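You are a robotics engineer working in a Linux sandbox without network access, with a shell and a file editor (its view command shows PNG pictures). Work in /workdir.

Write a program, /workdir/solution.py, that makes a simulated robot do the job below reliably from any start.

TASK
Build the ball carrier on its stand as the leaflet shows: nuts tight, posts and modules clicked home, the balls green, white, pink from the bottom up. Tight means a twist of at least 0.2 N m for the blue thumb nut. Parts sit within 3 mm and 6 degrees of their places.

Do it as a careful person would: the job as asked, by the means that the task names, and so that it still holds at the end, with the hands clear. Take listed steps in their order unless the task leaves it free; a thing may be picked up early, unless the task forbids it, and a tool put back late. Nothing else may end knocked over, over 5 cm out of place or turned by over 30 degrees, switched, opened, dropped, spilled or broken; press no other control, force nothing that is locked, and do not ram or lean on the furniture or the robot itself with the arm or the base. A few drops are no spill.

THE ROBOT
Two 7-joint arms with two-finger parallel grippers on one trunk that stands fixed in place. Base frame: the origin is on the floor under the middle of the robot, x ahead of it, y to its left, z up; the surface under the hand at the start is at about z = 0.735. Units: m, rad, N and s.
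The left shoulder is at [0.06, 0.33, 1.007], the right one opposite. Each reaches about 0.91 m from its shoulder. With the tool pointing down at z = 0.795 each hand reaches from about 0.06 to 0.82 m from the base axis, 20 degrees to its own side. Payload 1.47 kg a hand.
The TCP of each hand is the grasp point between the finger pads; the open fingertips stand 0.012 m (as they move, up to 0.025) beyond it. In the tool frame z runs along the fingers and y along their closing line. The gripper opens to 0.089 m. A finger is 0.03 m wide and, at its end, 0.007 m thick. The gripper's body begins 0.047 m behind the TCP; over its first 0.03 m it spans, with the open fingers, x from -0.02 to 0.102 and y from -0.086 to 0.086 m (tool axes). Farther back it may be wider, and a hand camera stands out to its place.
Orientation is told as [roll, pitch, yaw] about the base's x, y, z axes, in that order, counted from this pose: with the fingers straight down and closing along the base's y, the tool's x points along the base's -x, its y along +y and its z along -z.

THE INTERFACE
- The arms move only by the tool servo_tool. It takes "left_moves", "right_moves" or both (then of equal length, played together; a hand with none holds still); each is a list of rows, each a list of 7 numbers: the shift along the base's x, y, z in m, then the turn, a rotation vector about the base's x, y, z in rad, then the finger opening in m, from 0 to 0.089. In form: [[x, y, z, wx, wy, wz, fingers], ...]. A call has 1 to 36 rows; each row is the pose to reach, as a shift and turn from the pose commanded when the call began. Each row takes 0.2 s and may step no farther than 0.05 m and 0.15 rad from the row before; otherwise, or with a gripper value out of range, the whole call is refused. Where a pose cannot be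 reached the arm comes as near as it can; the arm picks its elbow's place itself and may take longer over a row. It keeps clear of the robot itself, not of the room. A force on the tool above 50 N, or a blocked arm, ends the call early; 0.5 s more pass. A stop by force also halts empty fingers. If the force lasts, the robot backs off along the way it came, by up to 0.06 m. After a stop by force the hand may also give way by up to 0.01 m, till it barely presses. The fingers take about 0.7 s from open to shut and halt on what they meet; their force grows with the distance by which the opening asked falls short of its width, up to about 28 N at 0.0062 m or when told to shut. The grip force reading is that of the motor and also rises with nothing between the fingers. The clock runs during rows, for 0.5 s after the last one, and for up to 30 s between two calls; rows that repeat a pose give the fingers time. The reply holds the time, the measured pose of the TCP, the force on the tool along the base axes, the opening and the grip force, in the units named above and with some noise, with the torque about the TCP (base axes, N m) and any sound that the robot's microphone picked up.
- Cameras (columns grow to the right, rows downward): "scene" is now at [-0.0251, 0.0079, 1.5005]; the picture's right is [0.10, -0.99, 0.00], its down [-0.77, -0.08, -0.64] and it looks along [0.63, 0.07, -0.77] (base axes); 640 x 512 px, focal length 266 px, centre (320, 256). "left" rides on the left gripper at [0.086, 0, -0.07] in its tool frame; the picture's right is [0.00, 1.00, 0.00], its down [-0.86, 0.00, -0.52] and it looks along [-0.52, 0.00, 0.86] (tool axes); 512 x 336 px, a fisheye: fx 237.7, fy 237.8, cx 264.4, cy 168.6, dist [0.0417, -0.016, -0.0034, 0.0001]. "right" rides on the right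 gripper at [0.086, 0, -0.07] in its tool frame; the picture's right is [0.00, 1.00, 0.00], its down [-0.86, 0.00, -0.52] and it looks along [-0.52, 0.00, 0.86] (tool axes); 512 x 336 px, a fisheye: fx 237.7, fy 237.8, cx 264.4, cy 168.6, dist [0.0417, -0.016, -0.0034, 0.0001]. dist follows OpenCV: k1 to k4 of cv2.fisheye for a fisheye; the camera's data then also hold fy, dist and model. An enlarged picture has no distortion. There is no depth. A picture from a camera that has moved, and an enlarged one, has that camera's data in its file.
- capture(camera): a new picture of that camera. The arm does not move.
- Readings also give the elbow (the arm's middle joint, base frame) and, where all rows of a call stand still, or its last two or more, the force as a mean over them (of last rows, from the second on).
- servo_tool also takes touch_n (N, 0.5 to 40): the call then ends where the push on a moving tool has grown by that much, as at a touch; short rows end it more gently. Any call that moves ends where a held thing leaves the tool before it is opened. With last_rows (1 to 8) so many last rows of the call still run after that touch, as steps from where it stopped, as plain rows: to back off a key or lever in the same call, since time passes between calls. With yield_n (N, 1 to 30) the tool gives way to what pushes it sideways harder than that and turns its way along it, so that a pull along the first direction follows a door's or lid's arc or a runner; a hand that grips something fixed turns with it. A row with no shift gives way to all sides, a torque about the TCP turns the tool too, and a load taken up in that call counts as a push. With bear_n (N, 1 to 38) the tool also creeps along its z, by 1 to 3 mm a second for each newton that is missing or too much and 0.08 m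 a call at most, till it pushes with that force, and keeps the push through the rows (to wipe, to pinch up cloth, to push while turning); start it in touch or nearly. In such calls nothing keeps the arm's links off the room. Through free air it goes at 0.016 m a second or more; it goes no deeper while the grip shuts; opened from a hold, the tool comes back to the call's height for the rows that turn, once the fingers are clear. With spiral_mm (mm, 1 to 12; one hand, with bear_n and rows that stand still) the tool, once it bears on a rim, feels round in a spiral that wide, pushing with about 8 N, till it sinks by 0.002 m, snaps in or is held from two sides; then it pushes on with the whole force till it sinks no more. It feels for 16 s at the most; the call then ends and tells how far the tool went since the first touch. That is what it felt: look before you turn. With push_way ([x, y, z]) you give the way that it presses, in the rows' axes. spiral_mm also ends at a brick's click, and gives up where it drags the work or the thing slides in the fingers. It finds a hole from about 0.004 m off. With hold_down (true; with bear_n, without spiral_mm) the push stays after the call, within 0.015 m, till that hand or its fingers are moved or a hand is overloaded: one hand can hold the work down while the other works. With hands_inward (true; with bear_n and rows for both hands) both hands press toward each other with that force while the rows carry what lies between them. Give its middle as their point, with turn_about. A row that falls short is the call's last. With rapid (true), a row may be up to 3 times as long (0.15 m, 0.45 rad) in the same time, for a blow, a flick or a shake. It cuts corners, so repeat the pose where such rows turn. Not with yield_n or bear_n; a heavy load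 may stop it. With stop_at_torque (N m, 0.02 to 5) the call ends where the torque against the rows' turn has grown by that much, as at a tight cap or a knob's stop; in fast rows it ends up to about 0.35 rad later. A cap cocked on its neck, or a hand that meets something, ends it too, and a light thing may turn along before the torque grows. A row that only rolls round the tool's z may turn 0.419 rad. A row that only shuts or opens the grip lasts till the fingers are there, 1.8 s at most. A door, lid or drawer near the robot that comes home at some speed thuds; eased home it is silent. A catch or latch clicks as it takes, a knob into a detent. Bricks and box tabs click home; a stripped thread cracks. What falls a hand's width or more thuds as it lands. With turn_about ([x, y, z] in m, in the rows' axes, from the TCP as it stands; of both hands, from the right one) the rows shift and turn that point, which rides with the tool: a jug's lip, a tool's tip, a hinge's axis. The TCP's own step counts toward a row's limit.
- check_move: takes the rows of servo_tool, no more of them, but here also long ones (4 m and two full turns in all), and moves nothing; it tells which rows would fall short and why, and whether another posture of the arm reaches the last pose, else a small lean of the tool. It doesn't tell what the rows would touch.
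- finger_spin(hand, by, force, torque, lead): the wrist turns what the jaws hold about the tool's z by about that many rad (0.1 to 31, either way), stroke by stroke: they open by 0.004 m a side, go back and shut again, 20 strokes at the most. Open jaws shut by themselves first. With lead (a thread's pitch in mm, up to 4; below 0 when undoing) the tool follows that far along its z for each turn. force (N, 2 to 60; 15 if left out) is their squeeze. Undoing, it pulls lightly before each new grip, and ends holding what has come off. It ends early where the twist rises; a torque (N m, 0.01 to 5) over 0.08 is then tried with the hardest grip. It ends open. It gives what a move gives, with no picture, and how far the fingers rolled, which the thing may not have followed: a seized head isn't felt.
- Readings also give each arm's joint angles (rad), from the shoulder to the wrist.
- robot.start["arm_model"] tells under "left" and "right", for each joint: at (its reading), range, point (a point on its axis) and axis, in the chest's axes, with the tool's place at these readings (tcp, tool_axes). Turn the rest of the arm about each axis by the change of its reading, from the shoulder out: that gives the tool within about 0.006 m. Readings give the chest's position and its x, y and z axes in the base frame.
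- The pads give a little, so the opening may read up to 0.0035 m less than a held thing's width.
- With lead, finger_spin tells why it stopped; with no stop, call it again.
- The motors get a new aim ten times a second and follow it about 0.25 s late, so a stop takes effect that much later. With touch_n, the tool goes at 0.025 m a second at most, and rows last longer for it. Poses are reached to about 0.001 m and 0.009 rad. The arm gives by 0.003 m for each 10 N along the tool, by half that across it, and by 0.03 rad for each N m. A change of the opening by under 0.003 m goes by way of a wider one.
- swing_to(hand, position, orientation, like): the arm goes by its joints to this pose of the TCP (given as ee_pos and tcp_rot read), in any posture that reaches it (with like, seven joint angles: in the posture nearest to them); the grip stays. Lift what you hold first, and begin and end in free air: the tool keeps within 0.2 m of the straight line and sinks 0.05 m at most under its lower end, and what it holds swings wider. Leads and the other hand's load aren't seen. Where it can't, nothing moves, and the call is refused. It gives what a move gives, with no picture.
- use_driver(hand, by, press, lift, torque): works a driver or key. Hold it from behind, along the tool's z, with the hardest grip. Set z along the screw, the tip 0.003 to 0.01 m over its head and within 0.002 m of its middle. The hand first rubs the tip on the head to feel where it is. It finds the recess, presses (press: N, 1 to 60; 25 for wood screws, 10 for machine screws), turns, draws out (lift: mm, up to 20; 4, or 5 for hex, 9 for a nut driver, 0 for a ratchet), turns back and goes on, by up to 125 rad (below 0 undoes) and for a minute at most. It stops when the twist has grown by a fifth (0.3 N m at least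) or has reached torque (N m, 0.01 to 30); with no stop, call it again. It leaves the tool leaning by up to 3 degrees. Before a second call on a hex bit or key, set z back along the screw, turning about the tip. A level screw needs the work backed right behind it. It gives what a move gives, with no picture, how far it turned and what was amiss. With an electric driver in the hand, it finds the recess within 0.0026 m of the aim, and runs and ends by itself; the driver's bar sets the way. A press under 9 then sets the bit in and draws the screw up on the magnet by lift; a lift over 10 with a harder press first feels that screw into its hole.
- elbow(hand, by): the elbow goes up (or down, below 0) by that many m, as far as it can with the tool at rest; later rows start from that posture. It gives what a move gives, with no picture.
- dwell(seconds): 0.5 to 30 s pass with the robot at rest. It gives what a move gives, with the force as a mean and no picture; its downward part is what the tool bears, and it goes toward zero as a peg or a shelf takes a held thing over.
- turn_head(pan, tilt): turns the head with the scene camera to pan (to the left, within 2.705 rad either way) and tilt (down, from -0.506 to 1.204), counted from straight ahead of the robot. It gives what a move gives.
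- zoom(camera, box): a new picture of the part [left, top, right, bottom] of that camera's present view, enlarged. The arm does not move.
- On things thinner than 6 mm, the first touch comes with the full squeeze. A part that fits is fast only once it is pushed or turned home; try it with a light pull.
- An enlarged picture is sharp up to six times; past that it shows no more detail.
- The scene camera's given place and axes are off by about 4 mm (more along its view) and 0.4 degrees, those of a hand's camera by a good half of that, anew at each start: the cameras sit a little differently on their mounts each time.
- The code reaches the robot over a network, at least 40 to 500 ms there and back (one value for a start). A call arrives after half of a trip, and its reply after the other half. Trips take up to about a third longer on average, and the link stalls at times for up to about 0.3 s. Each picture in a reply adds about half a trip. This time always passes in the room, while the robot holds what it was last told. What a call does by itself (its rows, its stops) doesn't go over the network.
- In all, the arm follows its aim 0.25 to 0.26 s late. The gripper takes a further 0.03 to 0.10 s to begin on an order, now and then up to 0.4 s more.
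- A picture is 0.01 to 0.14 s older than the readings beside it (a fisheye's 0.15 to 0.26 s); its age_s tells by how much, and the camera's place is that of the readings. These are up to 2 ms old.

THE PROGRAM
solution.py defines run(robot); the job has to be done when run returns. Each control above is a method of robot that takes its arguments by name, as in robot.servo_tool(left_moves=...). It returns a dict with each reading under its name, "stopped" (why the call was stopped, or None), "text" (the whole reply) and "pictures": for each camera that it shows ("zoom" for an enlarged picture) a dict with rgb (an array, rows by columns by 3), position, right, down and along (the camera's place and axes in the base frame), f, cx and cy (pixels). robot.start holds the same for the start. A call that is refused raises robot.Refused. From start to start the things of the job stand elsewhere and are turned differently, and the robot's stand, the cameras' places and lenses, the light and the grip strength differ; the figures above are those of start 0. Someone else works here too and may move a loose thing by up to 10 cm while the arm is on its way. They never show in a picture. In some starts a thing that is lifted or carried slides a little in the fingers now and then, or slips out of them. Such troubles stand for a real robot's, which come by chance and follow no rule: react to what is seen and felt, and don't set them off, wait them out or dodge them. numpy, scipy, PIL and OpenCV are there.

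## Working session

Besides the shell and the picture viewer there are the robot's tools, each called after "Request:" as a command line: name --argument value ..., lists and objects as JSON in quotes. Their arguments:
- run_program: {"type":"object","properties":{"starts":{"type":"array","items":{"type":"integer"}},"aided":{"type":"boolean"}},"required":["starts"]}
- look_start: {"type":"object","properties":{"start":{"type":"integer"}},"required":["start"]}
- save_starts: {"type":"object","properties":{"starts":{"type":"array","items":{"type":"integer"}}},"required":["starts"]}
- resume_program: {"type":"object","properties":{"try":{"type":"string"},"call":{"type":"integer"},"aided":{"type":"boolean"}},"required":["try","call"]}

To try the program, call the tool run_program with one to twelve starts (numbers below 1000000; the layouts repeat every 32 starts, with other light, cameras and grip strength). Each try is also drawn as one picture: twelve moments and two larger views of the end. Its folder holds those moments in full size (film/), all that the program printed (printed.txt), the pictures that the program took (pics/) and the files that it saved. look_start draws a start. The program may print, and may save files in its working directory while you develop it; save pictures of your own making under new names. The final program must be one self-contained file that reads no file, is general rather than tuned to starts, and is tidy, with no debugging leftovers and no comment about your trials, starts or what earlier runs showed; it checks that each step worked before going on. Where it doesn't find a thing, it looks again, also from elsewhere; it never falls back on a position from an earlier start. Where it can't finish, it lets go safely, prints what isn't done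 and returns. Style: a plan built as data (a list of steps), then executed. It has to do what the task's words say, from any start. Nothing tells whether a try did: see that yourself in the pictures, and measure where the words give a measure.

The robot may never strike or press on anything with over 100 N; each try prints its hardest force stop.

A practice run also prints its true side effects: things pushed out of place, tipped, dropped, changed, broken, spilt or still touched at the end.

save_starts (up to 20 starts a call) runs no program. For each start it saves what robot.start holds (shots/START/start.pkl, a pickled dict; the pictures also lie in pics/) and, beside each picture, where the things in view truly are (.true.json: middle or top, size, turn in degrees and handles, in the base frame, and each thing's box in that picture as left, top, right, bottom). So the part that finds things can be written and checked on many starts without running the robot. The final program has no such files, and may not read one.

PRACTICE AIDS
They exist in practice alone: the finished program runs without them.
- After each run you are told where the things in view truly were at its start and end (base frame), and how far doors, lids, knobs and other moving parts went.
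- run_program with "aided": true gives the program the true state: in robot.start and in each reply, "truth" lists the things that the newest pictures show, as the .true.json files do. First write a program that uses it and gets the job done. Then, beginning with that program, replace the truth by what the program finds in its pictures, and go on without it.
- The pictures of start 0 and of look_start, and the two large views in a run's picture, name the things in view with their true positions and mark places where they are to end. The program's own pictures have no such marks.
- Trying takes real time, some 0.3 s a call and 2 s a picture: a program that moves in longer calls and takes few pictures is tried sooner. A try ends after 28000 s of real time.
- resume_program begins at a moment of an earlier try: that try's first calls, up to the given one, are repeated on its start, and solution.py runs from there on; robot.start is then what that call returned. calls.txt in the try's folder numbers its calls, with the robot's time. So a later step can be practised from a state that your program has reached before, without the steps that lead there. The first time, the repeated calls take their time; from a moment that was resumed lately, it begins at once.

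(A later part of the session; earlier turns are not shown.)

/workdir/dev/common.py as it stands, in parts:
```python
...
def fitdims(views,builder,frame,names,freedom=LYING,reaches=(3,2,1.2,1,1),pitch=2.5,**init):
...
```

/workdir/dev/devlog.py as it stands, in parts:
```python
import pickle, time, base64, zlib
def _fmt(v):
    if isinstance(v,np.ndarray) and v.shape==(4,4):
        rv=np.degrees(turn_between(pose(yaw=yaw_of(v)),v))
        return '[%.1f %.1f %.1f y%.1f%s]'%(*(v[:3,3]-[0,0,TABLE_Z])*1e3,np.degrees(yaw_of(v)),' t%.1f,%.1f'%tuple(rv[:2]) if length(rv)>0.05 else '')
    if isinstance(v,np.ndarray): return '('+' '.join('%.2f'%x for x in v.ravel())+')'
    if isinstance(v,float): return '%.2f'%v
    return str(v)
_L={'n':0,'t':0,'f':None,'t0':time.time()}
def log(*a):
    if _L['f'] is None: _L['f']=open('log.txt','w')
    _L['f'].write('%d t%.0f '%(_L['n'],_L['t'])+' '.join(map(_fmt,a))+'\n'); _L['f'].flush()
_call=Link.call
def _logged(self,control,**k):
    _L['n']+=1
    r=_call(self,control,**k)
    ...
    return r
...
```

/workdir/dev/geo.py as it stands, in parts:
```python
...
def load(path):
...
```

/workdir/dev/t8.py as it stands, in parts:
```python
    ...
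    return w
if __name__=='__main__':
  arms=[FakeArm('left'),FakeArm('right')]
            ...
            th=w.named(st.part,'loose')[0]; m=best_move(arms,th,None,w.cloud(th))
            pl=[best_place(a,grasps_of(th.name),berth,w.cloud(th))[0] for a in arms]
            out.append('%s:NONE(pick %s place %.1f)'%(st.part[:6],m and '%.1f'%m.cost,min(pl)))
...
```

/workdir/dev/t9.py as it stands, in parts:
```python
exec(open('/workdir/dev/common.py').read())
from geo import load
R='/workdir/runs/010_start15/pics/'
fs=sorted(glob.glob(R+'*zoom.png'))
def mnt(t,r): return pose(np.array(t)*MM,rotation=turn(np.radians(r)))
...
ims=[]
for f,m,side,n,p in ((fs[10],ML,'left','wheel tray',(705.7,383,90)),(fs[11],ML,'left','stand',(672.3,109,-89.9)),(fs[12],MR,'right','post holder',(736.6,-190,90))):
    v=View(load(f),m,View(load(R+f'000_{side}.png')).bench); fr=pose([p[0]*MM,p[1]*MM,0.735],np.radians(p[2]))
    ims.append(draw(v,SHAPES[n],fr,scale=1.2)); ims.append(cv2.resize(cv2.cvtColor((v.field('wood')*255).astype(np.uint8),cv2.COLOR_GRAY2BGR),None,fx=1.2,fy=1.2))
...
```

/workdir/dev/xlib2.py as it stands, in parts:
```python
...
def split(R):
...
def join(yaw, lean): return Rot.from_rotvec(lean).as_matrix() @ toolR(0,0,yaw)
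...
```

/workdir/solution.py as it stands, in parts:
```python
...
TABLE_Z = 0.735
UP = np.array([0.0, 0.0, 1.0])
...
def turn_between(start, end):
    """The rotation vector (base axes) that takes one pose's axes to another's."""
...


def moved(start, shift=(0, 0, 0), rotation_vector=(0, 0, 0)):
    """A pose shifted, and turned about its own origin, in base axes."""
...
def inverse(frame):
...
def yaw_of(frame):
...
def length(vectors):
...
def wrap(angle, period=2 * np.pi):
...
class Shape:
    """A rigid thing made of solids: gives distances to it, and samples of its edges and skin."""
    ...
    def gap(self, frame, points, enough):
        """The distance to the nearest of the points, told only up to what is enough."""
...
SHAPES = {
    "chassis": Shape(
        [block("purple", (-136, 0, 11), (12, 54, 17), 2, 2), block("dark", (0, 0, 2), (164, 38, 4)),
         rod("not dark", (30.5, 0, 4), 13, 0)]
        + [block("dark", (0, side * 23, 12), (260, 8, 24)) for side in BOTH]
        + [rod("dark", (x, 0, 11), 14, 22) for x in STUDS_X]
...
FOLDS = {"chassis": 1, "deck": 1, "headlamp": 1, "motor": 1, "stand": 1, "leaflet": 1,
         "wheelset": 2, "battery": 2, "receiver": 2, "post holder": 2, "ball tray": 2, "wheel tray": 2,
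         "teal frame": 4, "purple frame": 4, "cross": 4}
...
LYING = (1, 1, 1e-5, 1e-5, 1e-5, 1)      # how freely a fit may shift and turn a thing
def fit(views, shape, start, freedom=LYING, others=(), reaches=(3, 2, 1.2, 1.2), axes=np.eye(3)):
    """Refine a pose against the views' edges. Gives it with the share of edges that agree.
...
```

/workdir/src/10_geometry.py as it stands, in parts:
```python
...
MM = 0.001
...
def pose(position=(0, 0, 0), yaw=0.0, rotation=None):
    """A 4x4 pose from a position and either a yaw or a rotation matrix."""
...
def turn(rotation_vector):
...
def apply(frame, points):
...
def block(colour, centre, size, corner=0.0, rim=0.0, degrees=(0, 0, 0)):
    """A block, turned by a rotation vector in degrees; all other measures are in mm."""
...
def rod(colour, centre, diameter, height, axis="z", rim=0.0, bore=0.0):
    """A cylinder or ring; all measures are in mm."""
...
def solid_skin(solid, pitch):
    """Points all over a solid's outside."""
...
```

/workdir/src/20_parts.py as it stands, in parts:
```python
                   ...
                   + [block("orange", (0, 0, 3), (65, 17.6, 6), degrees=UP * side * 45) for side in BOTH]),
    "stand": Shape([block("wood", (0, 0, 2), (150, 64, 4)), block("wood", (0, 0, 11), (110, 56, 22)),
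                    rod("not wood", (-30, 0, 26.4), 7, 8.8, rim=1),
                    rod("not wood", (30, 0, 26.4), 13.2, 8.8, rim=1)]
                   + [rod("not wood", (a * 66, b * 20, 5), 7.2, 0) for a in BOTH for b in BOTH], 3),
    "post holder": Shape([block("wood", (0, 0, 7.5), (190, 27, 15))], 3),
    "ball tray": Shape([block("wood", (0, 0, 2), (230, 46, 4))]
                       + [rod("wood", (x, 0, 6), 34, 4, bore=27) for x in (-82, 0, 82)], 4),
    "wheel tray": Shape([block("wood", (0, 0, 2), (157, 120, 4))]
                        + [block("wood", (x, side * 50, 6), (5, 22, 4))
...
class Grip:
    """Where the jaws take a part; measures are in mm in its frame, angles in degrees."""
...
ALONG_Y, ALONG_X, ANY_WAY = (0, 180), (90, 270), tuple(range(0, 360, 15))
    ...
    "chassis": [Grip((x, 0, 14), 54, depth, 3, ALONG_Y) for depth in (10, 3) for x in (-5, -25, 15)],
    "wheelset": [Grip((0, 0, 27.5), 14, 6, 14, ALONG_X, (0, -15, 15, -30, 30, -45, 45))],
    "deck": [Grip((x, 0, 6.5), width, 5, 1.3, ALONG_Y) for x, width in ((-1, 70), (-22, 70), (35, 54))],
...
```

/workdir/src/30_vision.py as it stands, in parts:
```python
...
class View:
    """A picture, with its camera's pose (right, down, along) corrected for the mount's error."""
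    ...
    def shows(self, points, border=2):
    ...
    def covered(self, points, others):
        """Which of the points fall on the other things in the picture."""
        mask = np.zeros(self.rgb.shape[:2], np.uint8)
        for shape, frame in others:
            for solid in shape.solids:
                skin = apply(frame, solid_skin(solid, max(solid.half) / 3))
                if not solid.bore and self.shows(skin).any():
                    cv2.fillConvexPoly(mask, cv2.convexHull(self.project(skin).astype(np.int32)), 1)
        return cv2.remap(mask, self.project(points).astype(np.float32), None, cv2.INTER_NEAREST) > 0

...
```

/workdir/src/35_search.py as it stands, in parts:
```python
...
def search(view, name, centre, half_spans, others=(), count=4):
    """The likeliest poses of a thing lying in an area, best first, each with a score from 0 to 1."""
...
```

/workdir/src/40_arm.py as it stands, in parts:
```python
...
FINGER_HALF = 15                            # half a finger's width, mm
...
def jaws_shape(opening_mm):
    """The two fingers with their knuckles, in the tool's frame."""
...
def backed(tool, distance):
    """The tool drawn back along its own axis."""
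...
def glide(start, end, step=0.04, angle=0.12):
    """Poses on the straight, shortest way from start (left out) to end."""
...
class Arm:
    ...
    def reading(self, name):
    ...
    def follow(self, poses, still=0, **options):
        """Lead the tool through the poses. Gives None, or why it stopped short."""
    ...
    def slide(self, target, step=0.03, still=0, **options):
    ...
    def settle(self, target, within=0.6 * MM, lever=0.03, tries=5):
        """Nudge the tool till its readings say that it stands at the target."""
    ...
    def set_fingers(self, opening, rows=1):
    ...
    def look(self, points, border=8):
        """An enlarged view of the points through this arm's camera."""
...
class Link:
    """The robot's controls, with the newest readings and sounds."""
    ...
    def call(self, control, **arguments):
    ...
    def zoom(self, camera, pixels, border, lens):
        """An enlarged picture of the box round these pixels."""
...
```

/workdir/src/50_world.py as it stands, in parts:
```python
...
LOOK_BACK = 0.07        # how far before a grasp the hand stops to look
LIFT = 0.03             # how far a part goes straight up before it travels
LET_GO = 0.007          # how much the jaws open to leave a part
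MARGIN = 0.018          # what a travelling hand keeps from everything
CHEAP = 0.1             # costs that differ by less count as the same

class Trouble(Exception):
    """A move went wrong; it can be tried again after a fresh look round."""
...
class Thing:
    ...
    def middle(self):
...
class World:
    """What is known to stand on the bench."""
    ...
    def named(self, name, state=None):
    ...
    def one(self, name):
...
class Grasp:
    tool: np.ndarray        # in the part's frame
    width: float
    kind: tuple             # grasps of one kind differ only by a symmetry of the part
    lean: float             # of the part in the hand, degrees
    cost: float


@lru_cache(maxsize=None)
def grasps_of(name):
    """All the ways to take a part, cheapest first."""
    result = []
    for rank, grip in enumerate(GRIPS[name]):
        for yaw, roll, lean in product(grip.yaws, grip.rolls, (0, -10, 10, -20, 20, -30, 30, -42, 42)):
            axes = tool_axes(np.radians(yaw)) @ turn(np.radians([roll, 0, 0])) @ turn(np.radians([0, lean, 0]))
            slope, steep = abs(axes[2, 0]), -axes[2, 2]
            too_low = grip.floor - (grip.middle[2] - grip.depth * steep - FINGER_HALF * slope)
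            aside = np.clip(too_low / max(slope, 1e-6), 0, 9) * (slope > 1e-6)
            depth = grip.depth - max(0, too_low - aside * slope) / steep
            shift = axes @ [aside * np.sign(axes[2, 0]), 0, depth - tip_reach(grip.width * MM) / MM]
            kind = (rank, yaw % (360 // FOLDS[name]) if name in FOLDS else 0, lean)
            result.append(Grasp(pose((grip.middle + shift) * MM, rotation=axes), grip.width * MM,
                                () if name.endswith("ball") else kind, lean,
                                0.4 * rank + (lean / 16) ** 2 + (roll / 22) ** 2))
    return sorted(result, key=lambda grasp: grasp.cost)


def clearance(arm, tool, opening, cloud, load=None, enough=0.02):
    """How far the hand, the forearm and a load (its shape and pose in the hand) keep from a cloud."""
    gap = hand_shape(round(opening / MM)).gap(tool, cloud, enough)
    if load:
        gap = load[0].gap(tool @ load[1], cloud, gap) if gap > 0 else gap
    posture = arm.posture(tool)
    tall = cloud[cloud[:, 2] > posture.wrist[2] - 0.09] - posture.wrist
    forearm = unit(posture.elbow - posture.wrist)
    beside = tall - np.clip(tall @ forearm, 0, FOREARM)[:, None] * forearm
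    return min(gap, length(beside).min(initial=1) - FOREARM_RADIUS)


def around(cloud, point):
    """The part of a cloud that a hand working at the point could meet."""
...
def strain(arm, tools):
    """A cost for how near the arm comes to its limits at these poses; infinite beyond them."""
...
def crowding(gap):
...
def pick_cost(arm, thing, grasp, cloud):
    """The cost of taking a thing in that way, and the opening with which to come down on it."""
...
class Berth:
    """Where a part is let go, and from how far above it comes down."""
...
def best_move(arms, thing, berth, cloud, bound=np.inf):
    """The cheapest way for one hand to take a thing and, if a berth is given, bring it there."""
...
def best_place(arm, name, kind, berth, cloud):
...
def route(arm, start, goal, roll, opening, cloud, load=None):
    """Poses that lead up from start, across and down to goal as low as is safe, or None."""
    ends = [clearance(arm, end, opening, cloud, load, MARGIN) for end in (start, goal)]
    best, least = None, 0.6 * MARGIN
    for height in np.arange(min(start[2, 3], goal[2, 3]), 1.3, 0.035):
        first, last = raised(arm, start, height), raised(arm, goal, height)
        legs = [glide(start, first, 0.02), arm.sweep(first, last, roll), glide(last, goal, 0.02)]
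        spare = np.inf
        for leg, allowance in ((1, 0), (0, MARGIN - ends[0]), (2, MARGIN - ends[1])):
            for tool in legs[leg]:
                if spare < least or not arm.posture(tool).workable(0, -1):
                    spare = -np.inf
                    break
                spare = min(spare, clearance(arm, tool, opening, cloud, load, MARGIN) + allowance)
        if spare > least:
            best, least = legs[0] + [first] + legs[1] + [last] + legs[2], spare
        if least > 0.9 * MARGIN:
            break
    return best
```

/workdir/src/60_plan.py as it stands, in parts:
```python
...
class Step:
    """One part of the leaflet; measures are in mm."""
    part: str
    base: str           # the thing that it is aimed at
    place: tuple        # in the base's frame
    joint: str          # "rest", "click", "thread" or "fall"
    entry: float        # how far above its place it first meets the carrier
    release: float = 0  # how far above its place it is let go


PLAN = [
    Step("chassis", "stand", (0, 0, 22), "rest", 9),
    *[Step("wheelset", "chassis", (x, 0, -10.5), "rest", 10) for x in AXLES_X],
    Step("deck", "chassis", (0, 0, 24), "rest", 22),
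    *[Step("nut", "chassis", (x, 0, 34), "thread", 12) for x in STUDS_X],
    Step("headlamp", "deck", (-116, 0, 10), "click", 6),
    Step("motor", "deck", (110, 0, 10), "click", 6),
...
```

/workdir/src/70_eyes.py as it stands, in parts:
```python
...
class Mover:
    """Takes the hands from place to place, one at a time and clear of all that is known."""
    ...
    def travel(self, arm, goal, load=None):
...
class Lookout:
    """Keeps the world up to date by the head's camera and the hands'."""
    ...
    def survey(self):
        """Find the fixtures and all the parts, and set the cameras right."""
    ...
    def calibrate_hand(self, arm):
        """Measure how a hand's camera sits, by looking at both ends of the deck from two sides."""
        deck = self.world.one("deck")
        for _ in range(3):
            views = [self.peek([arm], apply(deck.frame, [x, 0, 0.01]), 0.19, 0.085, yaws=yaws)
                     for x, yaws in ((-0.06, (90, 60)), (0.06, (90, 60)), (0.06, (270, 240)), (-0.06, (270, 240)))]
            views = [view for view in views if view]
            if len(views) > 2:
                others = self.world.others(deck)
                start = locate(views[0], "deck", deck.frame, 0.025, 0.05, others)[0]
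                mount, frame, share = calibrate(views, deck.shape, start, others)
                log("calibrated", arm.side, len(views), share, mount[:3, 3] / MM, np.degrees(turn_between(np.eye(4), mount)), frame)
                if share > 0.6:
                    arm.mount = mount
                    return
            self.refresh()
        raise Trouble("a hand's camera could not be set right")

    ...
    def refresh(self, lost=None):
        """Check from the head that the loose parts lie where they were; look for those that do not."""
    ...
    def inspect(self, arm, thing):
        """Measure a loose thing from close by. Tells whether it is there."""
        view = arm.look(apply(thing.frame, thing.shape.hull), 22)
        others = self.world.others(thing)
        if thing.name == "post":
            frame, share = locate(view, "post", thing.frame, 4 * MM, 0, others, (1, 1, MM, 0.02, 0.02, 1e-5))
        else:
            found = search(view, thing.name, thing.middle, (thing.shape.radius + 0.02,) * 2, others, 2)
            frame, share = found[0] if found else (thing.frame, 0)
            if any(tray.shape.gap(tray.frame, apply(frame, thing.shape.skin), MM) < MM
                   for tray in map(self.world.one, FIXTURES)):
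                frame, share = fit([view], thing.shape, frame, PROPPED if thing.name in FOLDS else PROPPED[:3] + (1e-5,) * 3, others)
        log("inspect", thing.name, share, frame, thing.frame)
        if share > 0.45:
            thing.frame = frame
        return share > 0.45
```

```bash
cd /workdir && cat runs/010_start11/log.txt | head -8; cat > dev/t10.py <<'EOF'
exec(open('/workdir/dev/common.py').read())
from geo import load
def mnt(t,r): return pose(np.array(t)*MM,rotation=turn(np.radians(r)))
import re
def get(run):
    R=f'/workdir/runs/{run}/pics/'; fs=sorted(glob.glob(R+'*zoom.png')); L=open(f'/workdir/runs/{run}/log.txt').read().split('\n')
    M={}; F={}
    for l in L:
        if 'calibrated' in l:
            a=re.findall(r'\(([^)]*)\)',l); M[l.split()[3]]=mnt(*[list(map(float,x.split())) for x in a[:2]])
        if 'fixture' in l:
            n=re.search(r'fixture (\D+) \d',l).group(1); p=re.search(r'\[([^]]*)\]',l).group(1).replace('y','').split(); F[n]=pose([float(p[0])*MM,float(p[1])*MM,0.735],np.radians(float(p[3])))
    out={}
    for f,n in zip(fs[10:13],('wheel tray','stand','post holder')):
        pic=load(f); side='left' if n!='post holder' else 'right'
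        out[n]=(pic,F[n],M,R)
    return out
def wtray(L=162,W=125,t=4,x1=63,x2=25,y=50,a=5,b=22,h=4): return [block("wood",(0,0,t/2),(L,W,t))]+[block("wood",(x,s*y,t+h/2),(a,b,h)) for x in (-x1,-x2,x2,x1) for s in S]
def holder(L=192,W=32,t=15): return [block("wood",(0,0,t/2),(L,W,t))]
if __name__=='__main__':
  D=[get('010_start11'),get('010_start15')]
  for n,b,names,init in (('wheel tray',wtray,['L','W'],{}),('stand',stand,['L','W','l','w','x1','x2','d1','d2','sx','sy','sd'],dict(W=64,w=56,d1=7,d2=13.2,ph=8.8)),('post holder',holder,['L','W'],{})):
    for d in D:
        pic,fr,M,R=d[n]
        for side in ('left','right'):
            if (side=='right')!=(n=='post holder') and n!='stand': continue
            v=View(pic,M[side],View(load(R+f'000_{side}.png')).bench)
            print(side,end=' ')
            fitdims([v],b,fr,names,reaches=(6,5,3,2,1.2,1),**init)
EOF
python dev/t10.py
```

```text
16 t62 calibrated right 4 0.98 (0.14 -2.77 -3.04) (0.00 -0.23 0.08) [512.3 -66.4 -0.0 y-89.9]
26 t91 calibrated left 4 0.97 (-1.24 1.31 4.03) (-0.03 -0.09 0.19) [512.4 -65.1 0.0 y-90.0]
28 t97 fixture wheel tray 0.45 [656.1 337.2 0.0 y89.9] [663.1 330.6 0.0 y89.3]
30 t103 fixture stand 0.64 [622.4 60.2 0.0 y-90.1] [627.0 53.4 -0.0 y-90.5]
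34 t116 fixture post holder 0.52 [680.7 -241.0 -0.0 y90.1] [682.8 -248.6 0.0 y89.3]
40 t138 stand (622.39 60.16 750.40) -90.10
40 t138 leaflet (838.03 57.64 865.70) 1.24
40 t138 leaflet (847.87 868.80 865.70) -0.21
left wtray {'L': 159.61, 'W': 123.68} inl 0.87 rms 0.098 [(array([657.89, 335.9 , 735.  ]), np.float64(89.9))]
left wtray {'L': 159.72, 'W': 123.66} inl 0.95 rms 0.084 [(array([707.6 , 384.37, 735.  ]), np.float64(90.0))]
left stand {'L': 151.11, 'W': 64.36, 'l': 110.0, 'w': 58.7, 'x1': -30.8, 'x2': 30.17, 'd1': 7.04, 'd2': 12.81, 'sx': 66.95, 'sy': 20.31, 'sd': 7.11} inl 0.97 rms 0.198 [(array([622.51,  60.7 , 735.  ]), np.float64(-90.1))]
right stand {'L': 143.95, 'W': 66.19, 'l': 110.0, 'w': 60.56, 'x1': -26.23, 'x2': 36.82, 'd1': 7.54, 'd2': 13.49, 'sx': 62.97, 'sy': 20.84, 'sd': 7.44} inl 0.84 rms 0.184 [(array([621.96,  61.28, 735.  ]), np.float64(-90.0))]
left stand {'L': 150.86, 'W': 64.44, 'l': 110.0, 'w': 57.36, 'x1': -29.86, 'x2': 30.14, 'd1': 6.31, 'd2': 13.44, 'sx': 66.9, 'sy': 20.22, 'sd': 7.1} inl 0.98 rms 0.160 [(array([672.44, 109.38, 735.  ]), np.float64(-89.9))]
right stand {'L': 151.2, 'W': 64.66, 'l': 110.0, 'w': 57.56, 'x1': -29.72, 'x2': 30.51, 'd1': 6.26, 'd2': 13.3, 'sx': 67.04, 'sy': 20.26, 'sd': 7.13} inl 0.98 rms 0.163 [(array([670.22, 112.64, 735.  ]), np.float64(-90.0))]
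right holder {'L': 189.56, 'W': 32.26} inl 0.92 rms 0.129 [(array([ 683.33, -240.87,  735.  ]), np.float64(90.1))]
right holder {'L': 189.58, 'W': 32.38} inl 0.79 rms 0.111 [(array([ 733.92, -190.02,  735.  ]), np.float64(90.0))]
```

```bash
cd /workdir && python - <<'EOF'
import re
p='src/20_parts.py'; s=open(p).read()
s=s.replace('''block("wood", (0, 0, 2), (150, 64, 4)), block("wood", (0, 0, 11), (110, 56, 22)),
                    rod("not wood", (-30, 0, 26.4), 7, 8.8, rim=1),''','''block("wood", (0, 0, 2), (151, 64.4, 4)), block("wood", (0, 0, 11), (110, 57.6, 22)),
                    rod("not wood", (-30, 0, 26.4), 6.6, 8.8, rim=1),''')
s=s.replace('(a * 66, b * 20, 5), 7.2, 0)','(a * 67, b * 20.2, 5), 7.1, 0)')
s=s.replace('(190, 27, 15)','(189.6, 32.3, 15)').replace('(157, 120, 4)','(159.7, 123.7, 4)')
s=s.replace('Grip((0, 0, 27.5), 14, 6, 14, ALONG_X','Grip((0, 0, 27.5), 14, 5.5, 14, ALONG_X')
open(p,'w').write(s)
p='src/30_vision.py'; s=open(p).read()
s=s.replace('''        """Which of the points fall on the other things in the picture."""
        mask = np.zeros(self.rgb.shape[:2], np.uint8)
        for shape, frame in others:
            for solid in shape.solids:
                skin = apply(frame, solid_skin(solid, max(solid.half) / 3))
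                if not solid.bore and self.shows(skin).any():''','''        """Which of the points, all at one height, fall on other things that are not far below them."""
        mask = np.zeros(self.rgb.shape[:2], np.uint8)
        for shape, frame in others:
            for solid in shape.solids:
                skin = apply(frame, solid_skin(solid, max(solid.half) / 3))
                if not solid.bore and skin[:, 2].max() > points[..., 2].min() - 0.012 and self.shows(skin).any():''')
open(p,'w').write(s)
EOF
cat dev/xlib2.py; sed -n 1,50p dev/xlib.py; python - <<'EOF'
import pickle
s=pickle.load(open('/workdir/shots/0/start.pkl','rb')); print(list(s.keys())); print(s['text'][:1500])
EOF
```

```text
SH = {'left': np.array([0.06,0.33,1.007]), 'right': np.array([0.06,-0.33,1.007])}
def az(h,p): return np.arctan2(p[1]-SH[h][1], p[0]-SH[h][0])
def split(R):
    z = R[:,2]; ax = np.cross([0,0,-1.0], z); s = np.linalg.norm(ax)
    lean = ax/s*np.arctan2(s,-z[2]) if s>1e-9 else np.zeros(3)
    M = Rot.from_rotvec(-lean).as_matrix() @ R @ R0
    return np.arctan2(M[1,0],M[0,0]), lean
def join(yaw, lean): return Rot.from_rotvec(lean).as_matrix() @ toolR(0,0,yaw)
def travel(x, h, p, R, w=None):
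    p0,Rc = x.pose(h); p=np.array(p,float)
    y0,l0 = split(Rc); y1,l1 = split(R)
    j7 = x.last[h+'_joint angles'][6]
    psi0 = np.pi + (j7 if h=='left' else -j7)
    y0 = y0 + 2*np.pi*np.round((psi0+az(h,p0)-y0)/(2*np.pi))
    y1 = az(h,p) + (y1-az(h,p))%(2*np.pi)
    n = int(np.ceil(max(np.linalg.norm(p-p0)/0.04, (abs(y1-y0)+np.linalg.norm(l1-l0))/0.13, 1)))
    if w is not None: x.w[h]=w
    pb,Rb = p0,Rc
    for a in range(0,n,20):
        rows=[]
        for i in range(a+1,min(n,a+20)+1):
            t=i/n; pp=p0+(p-p0)*t; RR=join(y0+(y1-y0)*t,l0+(l1-l0)*t)
            rows.append([*map(float,pp-pb),*map(float,Rot.from_matrix(RR@Rb.T).as_rotvec()),x.w[h]])
        if a+20>=n: rows+= [rows[-1]]*2
        x.call('servo_tool', **{h+'_moves':rows}); pb,Rb=pp,RR
        x.extra()
    x.show(h)
def view(x,h,P,yaw,elev,dist,rad,pitch=0):
    R = toolR(0,pitch,yaw)
    c = np.array(P)+dist*np.array([-np.cos(elev)*np.cos(yaw),-np.cos(elev)*np.sin(yaw),np.sin(elev)])
    travel(x,h,c-R@np.array([0.086,0,-0.07]),R)
    p,R = x.pose(h); cam = dict(robot_start_pics[h])
    cam['position']=p+R@np.array([0.086,0,-0.07]); cam['right']=R[:,1]; cam['down']=R@np.array([-0.8557,0,-0.5174]); cam['along']=R@np.array([-0.5174,0,0.8557])
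    u,v=project(cam,P); half=cam['f']*np.arctan(rad/dist)
    b=[max(0,int(u-half)),max(0,int(v-half)),min(512,int(u+half)),min(336,int(v+half))]
    z=x.pic(h,b)
    LOG.append(dict(hand=h,tool=(p,R),box=b,P=P,pic=z))
LOG=[]
robot_start_pics={}
import numpy as np, cv2
from scipy.spatial.transform import Rotation as Rot
R0 = np.diag([-1.0, 1.0, -1.0])
def toolR(roll=0, pitch=0, yaw=0):
    return Rot.from_euler('xyz', [roll, pitch, yaw]).as_matrix() @ R0
class X:
    def __init__(s, robot):
        s.r = robot; s.last = robot.start
        s.w = {h: min(0.089, s.last[h+'_gripper_width']) for h in ('left','right')}
    def pose(s, h):
        return np.array(s.last[h+'_ee_pos']), toolR(*s.last[h+'_tcp_rot'])
    def call(s, name, **k):
        r = getattr(s.r, name)(**k)
        if 'left_ee_pos' in r: s.last = r
        return r
    def show(s, h, tag=''):
        r = s.last
        print(tag, 't', r['clock'], h, r[h+'_ee_pos'], r[h+'_tcp_rot'], 'F', r[h+'_contact_force'], 'M', r[h+'_moment'], 'w', r[h+'_gripper_width'], r[h+'_finger_force'], 'q', r[h+'_joint angles'], 'STOP' if r['stopped'] else '', r['stopped'] or '')
    def extra(s):
        keep = [l for l in s.last['text'].split('\n') if not l.startswith(('left_','right_','chest','head','clock','left joints','right joints'))]
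        if keep: print('   ', keep)
    def go(s, h, p=None, R=None, w=None, step=0.04, rstep=0.12, n=None, hold=0, **k):
        p0, Rc = s.pose(h)
        d = np.zeros(3) if p is None else np.array(p)-p0
        rv = np.zeros(3) if R is None else Rot.from_matrix(R @ Rc.T).as_rotvec()
        if w is not None: s.w[h] = w
        n = n or max(1, int(np.ceil(max(np.linalg.norm(d)/step, np.linalg.norm(rv)/rstep))))
        n = min(n, 36-hold)
        rows = [[*map(float, d*(i+1)/n), *map(float, rv*(i+1)/n), float(s.w[h])] for i in range(n)]
        rows += [rows[-1]]*hold
        r = s.call('servo_tool', **{h+'_moves': rows}, **k)
        s.show(h); s.extra()
        return r
    def rel(s, h, d, **k):
        return s.go(h, s.pose(h)[0]+np.array(d), **k)
    def pic(s, cam, box=None):
        if box is None: return s.r.capture(camera=cam)['pictures'][cam]
        return s.r.zoom(camera=cam, box=box)['pictures']['zoom']
    def camto(s, h, campos, R):
        return s.go(h, np.array(campos) - R @ np.array([0.086,0,-0.07]), R)
def project(p, P):
    d = np.array(P) - p['position']
    x, y, z = d @ p['right'], d @ p['down'], d @ p['along']
    if p.get('model') == 'fisheye':
        r = np.hypot(x, y); t = np.arctan2(r, z); k = p['dist']
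        td = t*(1+k[0]*t**2+k[1]*t**4+k[2]*t**6+k[3]*t**8)
        return p['cx']+p['f']*td*x/r, p['cy']+p['fy']*td*y/r
    return p['cx']+p['f']*x/z, p['cy']+p['f']*y/z
def box(u, v, half):
    return [int(u-half), int(v-half*0.8), int(u+half), int(v+half*0.8)]
['stopped', 'text', 'clock', 'left_ee_pos', 'left_tcp_rot', 'left_contact_force', 'left_moment', 'left_gripper_width', 'left_finger_force', 'left_joint angles', 'left_elbow', 'right_ee_pos', 'right_tcp_rot', 'right_contact_force', 'right_moment', 'right_gripper_width', 'right_finger_force', 'right_joint angles', 'right_elbow', 'chest position', 'chest axes', 'head pan, tilt', 'pictures', 'arm_model']
clock: 0.0
left_ee_pos: [0.4307, 0.1688, 1.0373]
left_tcp_rot: [0.0, 0.0, 0.0]
left_contact_force: [-0.3, -0.1, 0.4]
left_moment: [-0.06, -0.02, 0.03]
left_gripper_width: 0.0886
left_finger_force: 0.2
left_joint angles: [0.691, -0.262, -0.248, 2.101, -0.066, 1.295, -2.674]
left_elbow: [0.0477, 0.3538, 1.3039]
right_ee_pos: [0.4361, -0.1547, 1.0365]
right_tcp_rot: [0.0, 0.0, 0.0]
right_contact_force: [-0.5, -0.8, 0.3]
right_moment: [0.03, -0.01, -0.04]
right_gripper_width: 0.0888
right_finger_force: 0.1
right_joint angles: [1.45, -0.363, -0.873, 2.061, -0.284, 1.33, -2.461]
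right_elbow: [0.094, -0.407, 1.2951]
chest position: [-0.0002, -0.0, 1.0069]
chest axes: [[1.0, 0.0004, 0.0], [-0.0004, 1.0, 0.0], [0.0, 0.0, 1.0]]
head pan, tilt: [0.103, 0.881]
```

```bash
cd /workdir && python - <<'EOF'
p='src/50_world.py'; s=open(p).read()
s=s.replace('''    gap = hand_shape(round(opening / MM)).gap(tool, cloud, enough)
    if load:''','''    gap = hand_shape(round(opening / MM)).gap(tool, cloud, min(enough, lowest(HAND_BODY, tool)))
    if load:''')
s=s.replace('''def clearance(arm, tool,''','''def lowest(shape, frame):
    """How high above the bench a shape begins."""
    return apply(frame, shape.hull)[:, 2].min() - TABLE_Z


def clearance(arm, tool,''')
s=s.replace('''    best, least = None, 0.6 * MARGIN
    for height in np.arange(min(start[2, 3], goal[2, 3]), 1.3, 0.035):''','''    best, least = None, 0.6 * MARGIN
    hanging = max(end[2, 3] - TABLE_Z - lowest(load[0], end @ load[1]) for end in (start, goal)) if load else 0
    for height in np.arange(max(min(start[2, 3], goal[2, 3]), CRUISE_Z + max(hanging, 0.025)), 1.3, 0.035):''')
s=s.replace('''CHEAP = 0.1 ''','''CRUISE_Z = 0.8          # nothing travels lower
CHEAP = 0.1 ''')
open(p,'w').write(s)
p='src/40_arm.py'; s=open(p).read()
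s=s.replace('''@lru_cache(maxsize=None)
def hand_shape(opening_mm):
    """The whole gripper with its camera and the wrist."""
    return Shape(jaws_shape(opening_mm).solids
                 + [block("", (0, 0, -62.5), (40, 104, 29), 4), block("", (-9, 0, -116), (92, 104, 78), 8),
                    block("", (92, 0, -81), (28, 28, 28)), block("", (65, 0, -108), (70, 26, 46)),
                    rod("", (0, 0, -222), 88, 134)])
''','''HAND_BODY = Shape([block("", (0, 0, -62.5), (40, 104, 29), 4), block("", (-9, 0, -116), (92, 104, 78), 8),
                   block("", (92, 0, -81), (28, 28, 28)), block("", (65, 0, -108), (70, 26, 46)),
                   rod("", (0, 0, -222), 88, 134)])


@lru_cache(maxsize=None)
def hand_shape(opening_mm):
    """The whole gripper with its camera and the wrist."""
    return Shape(jaws_shape(opening_mm).solids + HAND_BODY.solids)
''')
open(p,'w').write(s)

p='src/70_eyes.py'; s=open(p).read()
s=s.replace('''        log("inspect", thing.name, share, frame, thing.frame)
        if share > 0.45:
            thing.frame = frame
        return share > 0.45
''','''        log("inspect", thing.name, share, frame, thing.frame)
        if share > 0.45:
            off = yaw_of(frame) - yaw_of(thing.frame)
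            same = off - wrap(off, 2 * np.pi / FOLDS[thing.name]) if thing.name in FOLDS else off
            thing.frame = frame @ pose(yaw=-same)
        return share > 0.45
''')
open(p,'w').write(s)
EOF
cat > src/80_handling.py <<'EOF'
# ---------------------------------------------------------------- handling

SQUEEZE = 0.008                                          # how far short of a part's width the jaws aim
IN_HAND = (3 * MM, 0.5 * MM, 3 * MM, 0.02, 0.1, 0.02)    # how freely a held part may move, tool axes
SEATED = 2 * MM                                          # a part that stops no higher is home


@dataclass
class Hold:
    """A part in a hand."""
    arm: Arm
    thing: Thing
    pose: np.ndarray            # in the tool's frame
    width: float
    bias: np.ndarray = None     # from the pose that a picture gives to the true one

    @property
    def load(self):
        return self.thing.shape, self.pose

    def tool_for(self, frame):
        return frame @ inverse(self.pose)

    def check(self):
        if abs(self.arm.width - self.width) > 3 * MM:
            raise Trouble(f"the {self.thing.name} has left the hand")

    def view(self):
        skin = apply(self.pose, self.thing.shape.skin)
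        return self.arm.look(apply(self.arm.tool, skin[length(skin[:, :2]) < 0.075]), 14)

    def fitted(self, view, reaches):
        """The part's pose in the hand as a view shows it, and how well that fits."""
        frame, share = fit([view], self.thing.shape, view.tool @ self.pose, IN_HAND, (), reaches, view.tool[:3, :3])
        return inverse(view.tool) @ frame, share


def near(thing, point, radius):
    skin = thing.skin
    return skin[length(skin[:, :2] - point[:2]) < radius]


class Handler:
    """Takes parts, carries them and lets them go."""

    def __init__(self, world, mover, lookout):
        self.world, self.mover, self.lookout = world, mover, lookout
        self.hold = self.missing = None

    def take(self, move):
        """Look at a part from close by, grip it and lift it."""
        arm, thing = move.arm, move.thing
        arm.opening = move.opening
        self.mover.travel(arm, backed(thing.frame @ move.pick.tool, LOOK_BACK))
        self.missing = thing
        if not self.lookout.inspect(arm, thing):
            raise Trouble(f"the {thing.name} is not where it was")
        self.missing, tool = None, thing.frame @ move.pick.tool
        cost, opening = pick_cost(arm, thing, move.pick, around(self.world.cloud(thing), thing.middle))
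        if cost > move.cost + 4 or length(turn_between(arm.tool, tool)) > 0.3:
            raise Trouble(f"the {thing.name} lies otherwise than was planned for")
        arm.opening = opening
        self.missing = thing
        before = backed(tool, min(LOOK_BACK, move.pick.reach + 8 * MM))
        stop = arm.follow(glide(arm.aim, backed(tool, LOOK_BACK), 0.02) + glide(backed(tool, LOOK_BACK), before, 0.015), 1)
        arm.settle(before, MM)
        if stop or arm.slide(tool, 0.006, touch_n=4):
            raise Trouble(f"a finger met something on its way to the {thing.name}")
        arm.settle(tool, MM)
        arm.set_fingers(move.pick.width - SQUEEZE)
        log("closed", arm.width / MM, move.pick.width / MM, arm.reading("finger_force"), arm.reading("contact_force"), inverse(tool) @ arm.tool @ pose(UP * TABLE_Z))
        if not -4.5 * MM < arm.width - move.pick.width < 2 * MM:
            raise Trouble(f"the jaws did not close on the {thing.name}")
        hold = Hold(arm, thing, inverse(arm.tool) @ thing.frame, arm.width)
        hold.pose[1, 3] = inverse(move.pick.tool)[1, 3]
        view = hold.view()
        frame, share = fit([view], thing.shape, view.tool @ hold.pose, LYING, self.world.others(thing))
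        log("gripped", share, frame, view.tool @ hold.pose)
        if share > 0.45:
            hold.pose = inverse(view.tool) @ frame
        seen, share = hold.fitted(view, (1.2, 1.2))
        log("  free", share, view.tool @ seen)
        hold.bias = hold.pose @ inverse(seen)
        hold.pose = hold.pose @ move.pick.tool @ inverse(move.place.tool)
        self.hold, thing.state = hold, "held"
        if arm.slide(moved(arm.aim, UP * LIFT), 0.008):
            raise Trouble(f"the {thing.name} did not come up")
        hold.check()
        return hold

    def carry(self, hold, tool):
        self.mover.travel(hold.arm, tool, hold.load)
        hold.check()

    def review(self, hold):
        """See how the part sits in the hand now."""
        view = hold.view()
        seen, share = hold.fitted(view, (5, 3, 2, 1.2, 1.2))
        log("review", share, view.tool @ hold.bias @ seen, view.tool @ hold.pose, hold.arm.width / MM)
        if share < 0.4:
            raise Trouble(f"the {hold.thing.name} has shifted in the hand")
        hold.pose = hold.bias @ seen

    def let_go(self, hold, spare=LET_GO):
        """Open the jaws and draw the hand back."""
        arm, thing = hold.arm, hold.thing
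        thing.frame, self.hold, self.missing = arm.tool @ hold.pose, None, None
        arm.aim = arm.tool
        arm.set_fingers(hold.width + 2 * MM + spare)
        arm.slide(backed(arm.aim, LOOK_BACK), 0.012, still=1)

    def put_down(self, hold, frame):
        """Set a part down on the bench."""
        arm = hold.arm
        self.carry(hold, hold.tool_for(moved(frame, UP * LIFT)))
        self.review(hold)
        arm.slide(hold.tool_for(moved(frame, UP * 8 * MM)), 0.012)
        stop = arm.slide(hold.tool_for(moved(frame, -UP * 3 * MM)), 0.002, touch_n=2)
        log("put down", stop, arm.tool @ hold.pose)
        self.let_go(hold)
        hold.thing.frame, hold.thing.state = frame, "loose"

    def sight(self, hold, base, berth):
        """Carry a part to its berth's side, and measure the base from there with the same hand."""
        arm, point = hold.arm, berth.frame[:3, 3]
        hover = hold.tool_for(moved(berth.frame, UP * berth.hover))
        asides = [0.0] if hold.thing.shape.radius < 0.1 else [-0.075, 0.075, 0.0]
        cloud = around(self.world.cloud(), point)
        tool = min((moved(hover, aside * hover[:3, 1]) for aside in asides),
                   key=lambda tool: strain(arm, [tool]) + 9 * (tool[1, 3] == hover[1, 3] and len(asides) > 1)
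                   + crowding(clearance(arm, tool, arm.width, cloud, hold.load) - 8 * MM))
        self.carry(hold, tool)
        self.review(hold)
        view = arm.look(near(base, point, 0.085), 12)
        others = self.world.others(base) + [(hold.thing.shape, view.tool @ hold.pose)]
        frame, share = fit([view], base.shape, base.frame, LYING, others, (4, 3, 2, 1.2, 1.2))
        log("sight", base.name, share, frame, base.frame)
        if share < 0.45:
            raise Trouble(f"the {base.name} could not be measured")
        change = frame @ inverse(base.frame)
        for thing in self.world.things:
            if thing is base or thing.state == base.state == "built":
                thing.frame = change @ thing.frame

    def mount(self, hold, step):
        """Bring a held part to its place on the carrier and join it there."""
        arm, base = hold.arm, self.world.one(step.base)
        self.sight(hold, base, step.berth(self.world))
        place = step.target(self.world)
        above = hold.tool_for(moved(place, UP * (step.entry + 3) * MM))
        arm.slide(moved(above, UP * 11 * MM), 0.015)
        arm.slide(above, 0.006, still=2)
        arm.settle(above, 0.5 * MM, hold.thing.shape.radius / 2)
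        log("above", arm.tool @ hold.pose, place)
        getattr(self, step.joint)(hold, step, place)
        self.let_go(hold)
        hold.thing.frame, hold.thing.state = place, "built"
        view = arm.look(near(hold.thing, place[:3, 3], 0.085), 22)
        frame, share = fit([view], hold.thing.shape, place, (3 * MM,) * 3 + (0.05,) * 3, self.world.others(hold.thing), (5, 3, 2, 1.2, 1.2))
        log("verify", share, frame, place)

    def height(self, hold, place):
        """How far the held part stands above a place."""
        return apply(hold.arm.tool @ hold.pose, hold.thing.shape.middle)[2] - apply(place, hold.thing.shape.middle)[2]

    def lower(self, hold, place, height, touch):
        arm = hold.arm
        stop = arm.slide(moved(arm.aim, UP * (height - self.height(hold, place))), 0.003, touch_n=touch)
        log("lowered", self.height(hold, place) / MM, arm.tool @ hold.pose, arm.reading("contact_force"), arm.reading("moment"))
        hold.check()
        return stop

    def press(self, hold, place, force, rows=6, **options):
        arm = hold.arm
        arm.follow([arm.aim] * rows, bear_n=force, push_way=[0, 0, -1], **options)
        log("pressed", self.height(hold, place) / MM, arm.tool @ hold.pose, arm.reading("contact_force"), arm.reading("moment"))
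        hold.check()

    def rest(self, hold, step, place):
        self.lower(hold, place, -3 * MM, 3)
        if self.height(hold, place) > SEATED:
            self.press(hold, place, 10, spiral_mm=3)
        if self.height(hold, place) > SEATED:
            raise Trouble(f"the {step.part} did not go down")

    def fall(self, hold, step, place):
        if self.lower(hold, place, step.release * MM, 3):
            self.press(hold, place, 6, spiral_mm=3)
        if self.height(hold, place) > step.release * MM + SEATED:
            raise Trouble(f"the {step.part} did not go down")

    def click(self, hold, step, place):
        self.lower(hold, place, -3 * MM, 3)
        self.press(hold, place, 25, spiral_mm=3)
        if self.height(hold, place) > SEATED:
            raise Trouble(f"the {step.part} did not go down")

    def thread(self, hold, step, place):
        arm = hold.arm
        self.lower(hold, place, 0, 3)
        for _ in range(3):
            reply = arm.link.call("finger_spin", hand=arm.side, by=31, force=15, torque=0.4, lead=2)
            log("spun", self.height(hold, place) / MM, arm.tool @ hold.pose, arm.reading("contact_force"), arm.reading("moment"), arm.width / MM)
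            if "twist" in reply["text"]:
                break
EOF
cat > src/90_build.py <<'EOF'
# ---------------------------------------------------------------- building

TRIES = 8


class Builder:
    """Works through the plan."""

    def __init__(self, robot):
        self.link, self.world = Link(robot), World()
        self.mover = Mover(self.link, self.world)
        self.lookout = Lookout(self.link, self.world, self.mover)
        self.handler = Handler(self.world, self.mover, self.lookout)

    def choose(self, step):
        """The cheapest way to fetch a part for a step."""
        best, berth = None, step.berth(self.world)
        for thing in self.world.named(step.part, "loose"):
            best = best_move(self.mover.arms, thing, berth, self.world.cloud(thing), best.cost if best else np.inf) or best
        return best

    def carry_out(self, step):
        move = self.choose(step)
        if move is None:
            raise Trouble(f"no hand can bring the {step.part}")
        log("MOVE", step.part, move.arm.side, move.pick.lean, move.cost, move.thing.frame)
        self.handler.mount(self.handler.take(move), step)
EOF
python - <<'EOF'
p='/workdir/src/60_plan.py'; s=open(p).read()
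s=s.replace('''    release: float = 0  # how far above its place it is let go
''','''    release: float = 0  # how far above its place it is let go

    def target(self, world):
        return world.one(self.base).frame @ pose(np.multiply(self.place, MM))

    def berth(self, world):
        return Berth(moved(self.target(world), UP * self.release * MM),
                     (self.entry - self.release + 14) * MM, self.joint == "thread")
''').replace('''(x, 0, -10.5), "rest", 10)''','''(x, 0, -10.5), "fall", 10, 4)''')
open(p,'w').write(s)
p='/workdir/src/50_world.py'; s=open(p).read()
s=s.replace('''    lean: float             # of the part in the hand, degrees
    cost: float
''','''    lean: float             # of the part in the hand, degrees
    cost: float
    reach: float            # how far the fingers go in from where they could first meet the part
''')
s=s.replace('''                                0.4 * rank + (lean / 16) ** 2 + (roll / 22) ** 2))''','''                                0.4 * rank + (lean / 16) ** 2 + (roll / 22) ** 2,
                                (depth + FINGER_HALF * slope - grip.middle[2]) * MM + SHAPES[name].high[2]))''')
open(p,'w').write(s)
EOF
cat > dev/devrun.py <<'EOF'
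STATE=None
def _save(b,i):
    import copy
    st=dict(i=i,n=_L['n'],things=b.world.things and [(t.name,t.frame,t.state) for t in b.world.things],mount=b.lookout.mount,
            lens={k:(v if k!='rgb' else v.shape) for k,v in b.lookout.lens.items()},
            arms=[dict(mount=a.mount,bench=a.bench,parked=a.parked,opening=a.opening,aim=a.aim,lens={k:(v if k!='rgb' else v.shape) for k,v in a.lens.items()}) for a in b.mover.arms])
    pickle.dump(st,open('state%02d.pkl'%i,'wb')); log('STATE',i,'call',_L['n'])
def _lens(d): return dict(d,rgb=np.full(d['rgb'],100,np.uint8))
def _restore(robot,st):
    robot.start.setdefault('pictures',{})
    for side,a in zip(('left','right'),st['arms']): robot.start['pictures'][side]=_lens(a['lens'])
    if 'left_ee_pos' not in robot.start: robot.start.update(robot.dwell(seconds=0.5)|{'pictures':robot.start['pictures']}); _L['n']+=1
    b=Builder(robot); _L['n']+=st['n']
    b.world.things+=[Thing(*t) for t in st['things']]; b.lookout.mount=st['mount']; b.lookout.lens=_lens(st['lens'])
    for arm,a in zip(b.mover.arms,st['arms']): arm.mount,arm.bench,arm.parked,arm.opening,arm.aim=a['mount'],a['bench'],a['parked'],a['opening'],a['aim']
    return b
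def _start(robot):
    if STATE:
        st=pickle.loads(zlib.decompress(base64.b64decode(STATE))); return _restore(robot,st),st['i']
    b=Builder(robot); b.lookout.survey(); return b,0
EOF
cat > dev/r1.py <<'EOF'
def run(robot):
    b,i0=_start(robot)
    try:
        for i in range(i0,LAST):
            _save(b,i)
            for k in range(2):
                try:
                    b.lookout.refresh(b.handler.missing); b.handler.missing=None
                    b.carry_out(PLAN[i]); break
                except Trouble as e:
                    log('TROUBLE',e)
                    if b.handler.hold or k: raise
                    for a in b.mover.arms:
                        if not a.parked: a.aim=a.tool; a.set_fingers(a.width+0.01); a.slide(backed(a.aim,0.05))
        _save(b,LAST)
    except Trouble as e: print('stopped at',i,e)
    print('calls',_L['n'],'real',round(time.time()-_L['t0']))
EOF
cat > dev/mk.py <<'EOF'
# usage: mk.py runfile LAST [run step]  -> solution.py (with embedded state)
import sys,glob,zlib,base64,pickle,py_compile
rf,last=sys.argv[1],int(sys.argv[2])
s='\n\n'.join(open(f).read() for f in sorted(glob.glob('/workdir/src/*.py'))+['/workdir/dev/devlog.py','/workdir/dev/devrun.py',rf])+f'\nLAST={last}\n'
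if len(sys.argv)>3:
    d=open(f'/workdir/runs/{sys.argv[3]}/state{int(sys.argv[4]):02d}.pkl','rb').read()
    s+='STATE=%r\n'%base64.b64encode(zlib.compress(d)); print('resume call',pickle.loads(d)['n'])
open('/workdir/solution.py','w').write(s); py_compile.compile('/workdir/solution.py',doraise=True)
EOF
python - <<'EOF'
p='/workdir/dev/t8.py'; s=open(p).read()
s=s.replace("pl=[best_place(a,grasps_of(th.name),berth,w.cloud(th))[0] for a in arms]","pl=[best_place(a,th.name,k,berth,w.cloud(th))[0] for a in arms for k in {g.kind for g in grasps_of(th.name)}]")
open(p,'w').write(s)
EOF
python dev/mk.py dev/r1.py 6 && (timeout 500 python dev/t8.py 0,1,2,3,4,5 > /tmp/a.txt & timeout 500 python dev/t8.py 6,7,9,11,13,14 > /tmp/b.txt; wait; cat /tmp/a.txt /tmp/b.txt)
```

```text
0 chassi:l0/0.0 wheels:l0/1.3 wheels:l0/0.6 deck:l0/1.6 nut:l0/0.0 nut:NONE(pick None place 0.0)[9s] headla:l0/0.0 motor:r0/0.0 batter:l0/0.0 receiv:l0/0.0 post:r10/0.9 post:r20/3.2 post:r-10/0.8 post:r10/1.3 teal f:l0/0.2 purple:l0/2.9 green :r10/2.0 white :r-10/2.0 pink b:r0/1.6 cross:l0/0.1 33s
1 chassi:l0/0.2 wheels:l0/1.3 wheels:l20/6.5 deck:l0/0.0 nut:l0/0.0 nut:l0/0.1 headla:l30/8.3 motor:l0/0.0 batter:l0/0.0 receiv:l0/0.0 post:l10/0.8 post:l10/1.1 post:r20/3.2 post:l20/3.2 teal f:l0/0.3 purple:l0/0.3 green :r0/7.2 white :l10/1.8 pink b:l30/3.6 cross:l0/0.0 33s
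2 chassi:l0/0.0 wheels:l0/1.3 wheels:l0/0.6 deck:r0/0.0 nut:l0/0.0 nut:NONE(pick 2.1 place 0.0)[7s] headla:NONE(pick 0.0 place 0.0) motor:r0/0.0 batter:l0/0.0 receiv:NONE(pick None place 0.0) post:r-10/0.8 post:l10/1.1 post:r0/0.2 post:r10/0.8 teal f:l0/0.6 purple:l0/0.5 green :l0/0.0 white :l0/0.0 pink b:l0/0.0 cross:l0/0.0 37s
3 chassi:r0/1.6 wheels:NONE(pick 0.0 place inf) wheels:NONE(pick None place 0.6) deck:r0/0.0 nut:r0/0.0 nut:r0/0.1 headla:l0/0.0 motor:r-10/1.5 batter:NONE(pick None place 0.0) receiv:l0/0.0 post:r0/0.0 post:r0/0.7 post:r0/0.0 post:r0/0.0 teal f:NONE(pick None place 0.0) purple:r0/0.0 green :r0/0.1 white :l0/0.0 pink b:r0/0.3 cross:l0/0.4 34s
4 chassi:l0/0.0 wheels:l0/1.3 wheels:l0/1.1 deck:r42/18.3 nut:l0/0.0 nut:l0/0.5 headla:l0/0.0 motor:NONE(pick 0.4 place 0.0) batter:l0/0.0 receiv:NONE(pick None place 0.0) post:l10/1.6 post:l20/3.1 post:r10/1.3 post:r20/3.5 teal f:l0/0.1 purple:l0/0.2 green :l-10/0.4 white :r30/12.3 pink b:NONE(pick None place 0.0) cross:l0/0.0 31s
5 chassi:l0/0.0 wheels:l0/1.3 wheels:l0/1.2 deck:r0/0.1 nut:l0/0.0 nut:l0/0.0 headla:r0/0.0 motor:r0/0.8 batter:l0/0.0 receiv:r0/0.3 post:r0/0.0 post:r0/0.0 post:r0/0.0 post:r0/0.0 teal f:r0/0.0 purple:r0/0.0 green :r0/0.0 white :r0/0.1 pink b:NONE(pick None place 0.0)[13s] cross:l0/0.0 26s
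6 chassi:l0/0.0 wheels:l0/1.3 wheels:l10/2.1 deck:l0/1.9 nut:l0/0.1 nut:l0/1.8 headla:NONE(pick None place 0.0) motor:r0/0.1 batter:r-10/0.8 receiv:l0/0.6 post:r10/1.9 post:r20/3.8 post:r10/0.8 post:r20/3.1 teal f:l0/1.1 purple:l10/0.8 green :r10/3.5 white :r0/1.8 pink b:r10/2.3 cross:l10/0.8 26s
7 chassi:l0/0.1 wheels:l0/1.3 wheels:l0/0.6 deck:l0/0.0 nut:r0/0.0 nut:r0/0.0 headla:NONE(pick None place 0.0) motor:r0/0.0 batter:NONE(pick None place 0.0) receiv:l0/0.0 post:r0/0.0 post:r0/0.1 post:r0/0.0 post:r0/0.0 teal f:r0/0.0 purple:l0/0.7 green :r0/0.0 white :l0/0.2 pink b:r0/0.0 cross:l0/0.1 20s
9 chassi:l0/0.1 wheels:l0/1.3 wheels:l0/0.6 deck:l0/0.0 nut:l0/1.8[7s] nut:NONE(pick None place 0.0)[12s] headla:l10/1.2 motor:r0/0.0 batter:l0/0.0 receiv:l0/0.0 post:r10/0.8 post:l10/0.8 post:r0/0.3 post:r10/0.8 teal f:NONE(pick None place 0.0) purple:l0/0.6 green :l0/0.2 white :r0/1.6 pink b:l10/0.4 cross:l0/0.0 47s
11 chassi:l0/0.0 wheels:l0/1.3 wheels:l0/0.7 deck:r0/1.6 nut:l0/0.0 nut:l0/0.0 headla:l0/0.0 motor:r0/0.8 batter:NONE(pick None place 0.0) receiv:r0/0.7 post:r10/0.8 post:r10/2.4 post:r0/0.6 post:r10/0.8 teal f:l0/0.0 purple:l0/0.3 green :r0/1.6 white :r0/1.6 pink b:r0/1.6 cross:l0/0.2 23s
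13 chassi:l0/0.0 wheels:l0/1.3 wheels:l0/1.2 deck:l0/0.0 nut:l0/0.0 nut:r0/0.0 headla:NONE(pick 0.4 place 0.0) motor:l0/0.0 batter:l0/0.0 receiv:NONE(pick None place 0.0) post:l10/0.8 post:l10/1.1 post:r-10/0.8 post:r10/1.1 teal f:l0/0.5 purple:NONE(pick None place 0.0) green :r0/2.2 white :r0/1.7 pink b:l0/0.0 cross:l0/0.2 32s
14 chassi:l0/0.2 wheels:l0/1.3 wheels:l0/0.6 deck:l0/0.0 nut:l0/0.0 nut:NONE(pick None place 0.0)[9s] headla:l0/0.0 motor:NONE(pick None place 0.0) batter:l0/0.7 receiv:r0/0.0 post:l0/0.0 post:l10/0.8 post:r10/0.8 post:r10/0.8 teal f:l0/0.6 purple:NONE(pick None place 0.0) green :r0/1.6 white :l0/0.0 pink b:l0/0.0 cross:l0/0.3 29s
```

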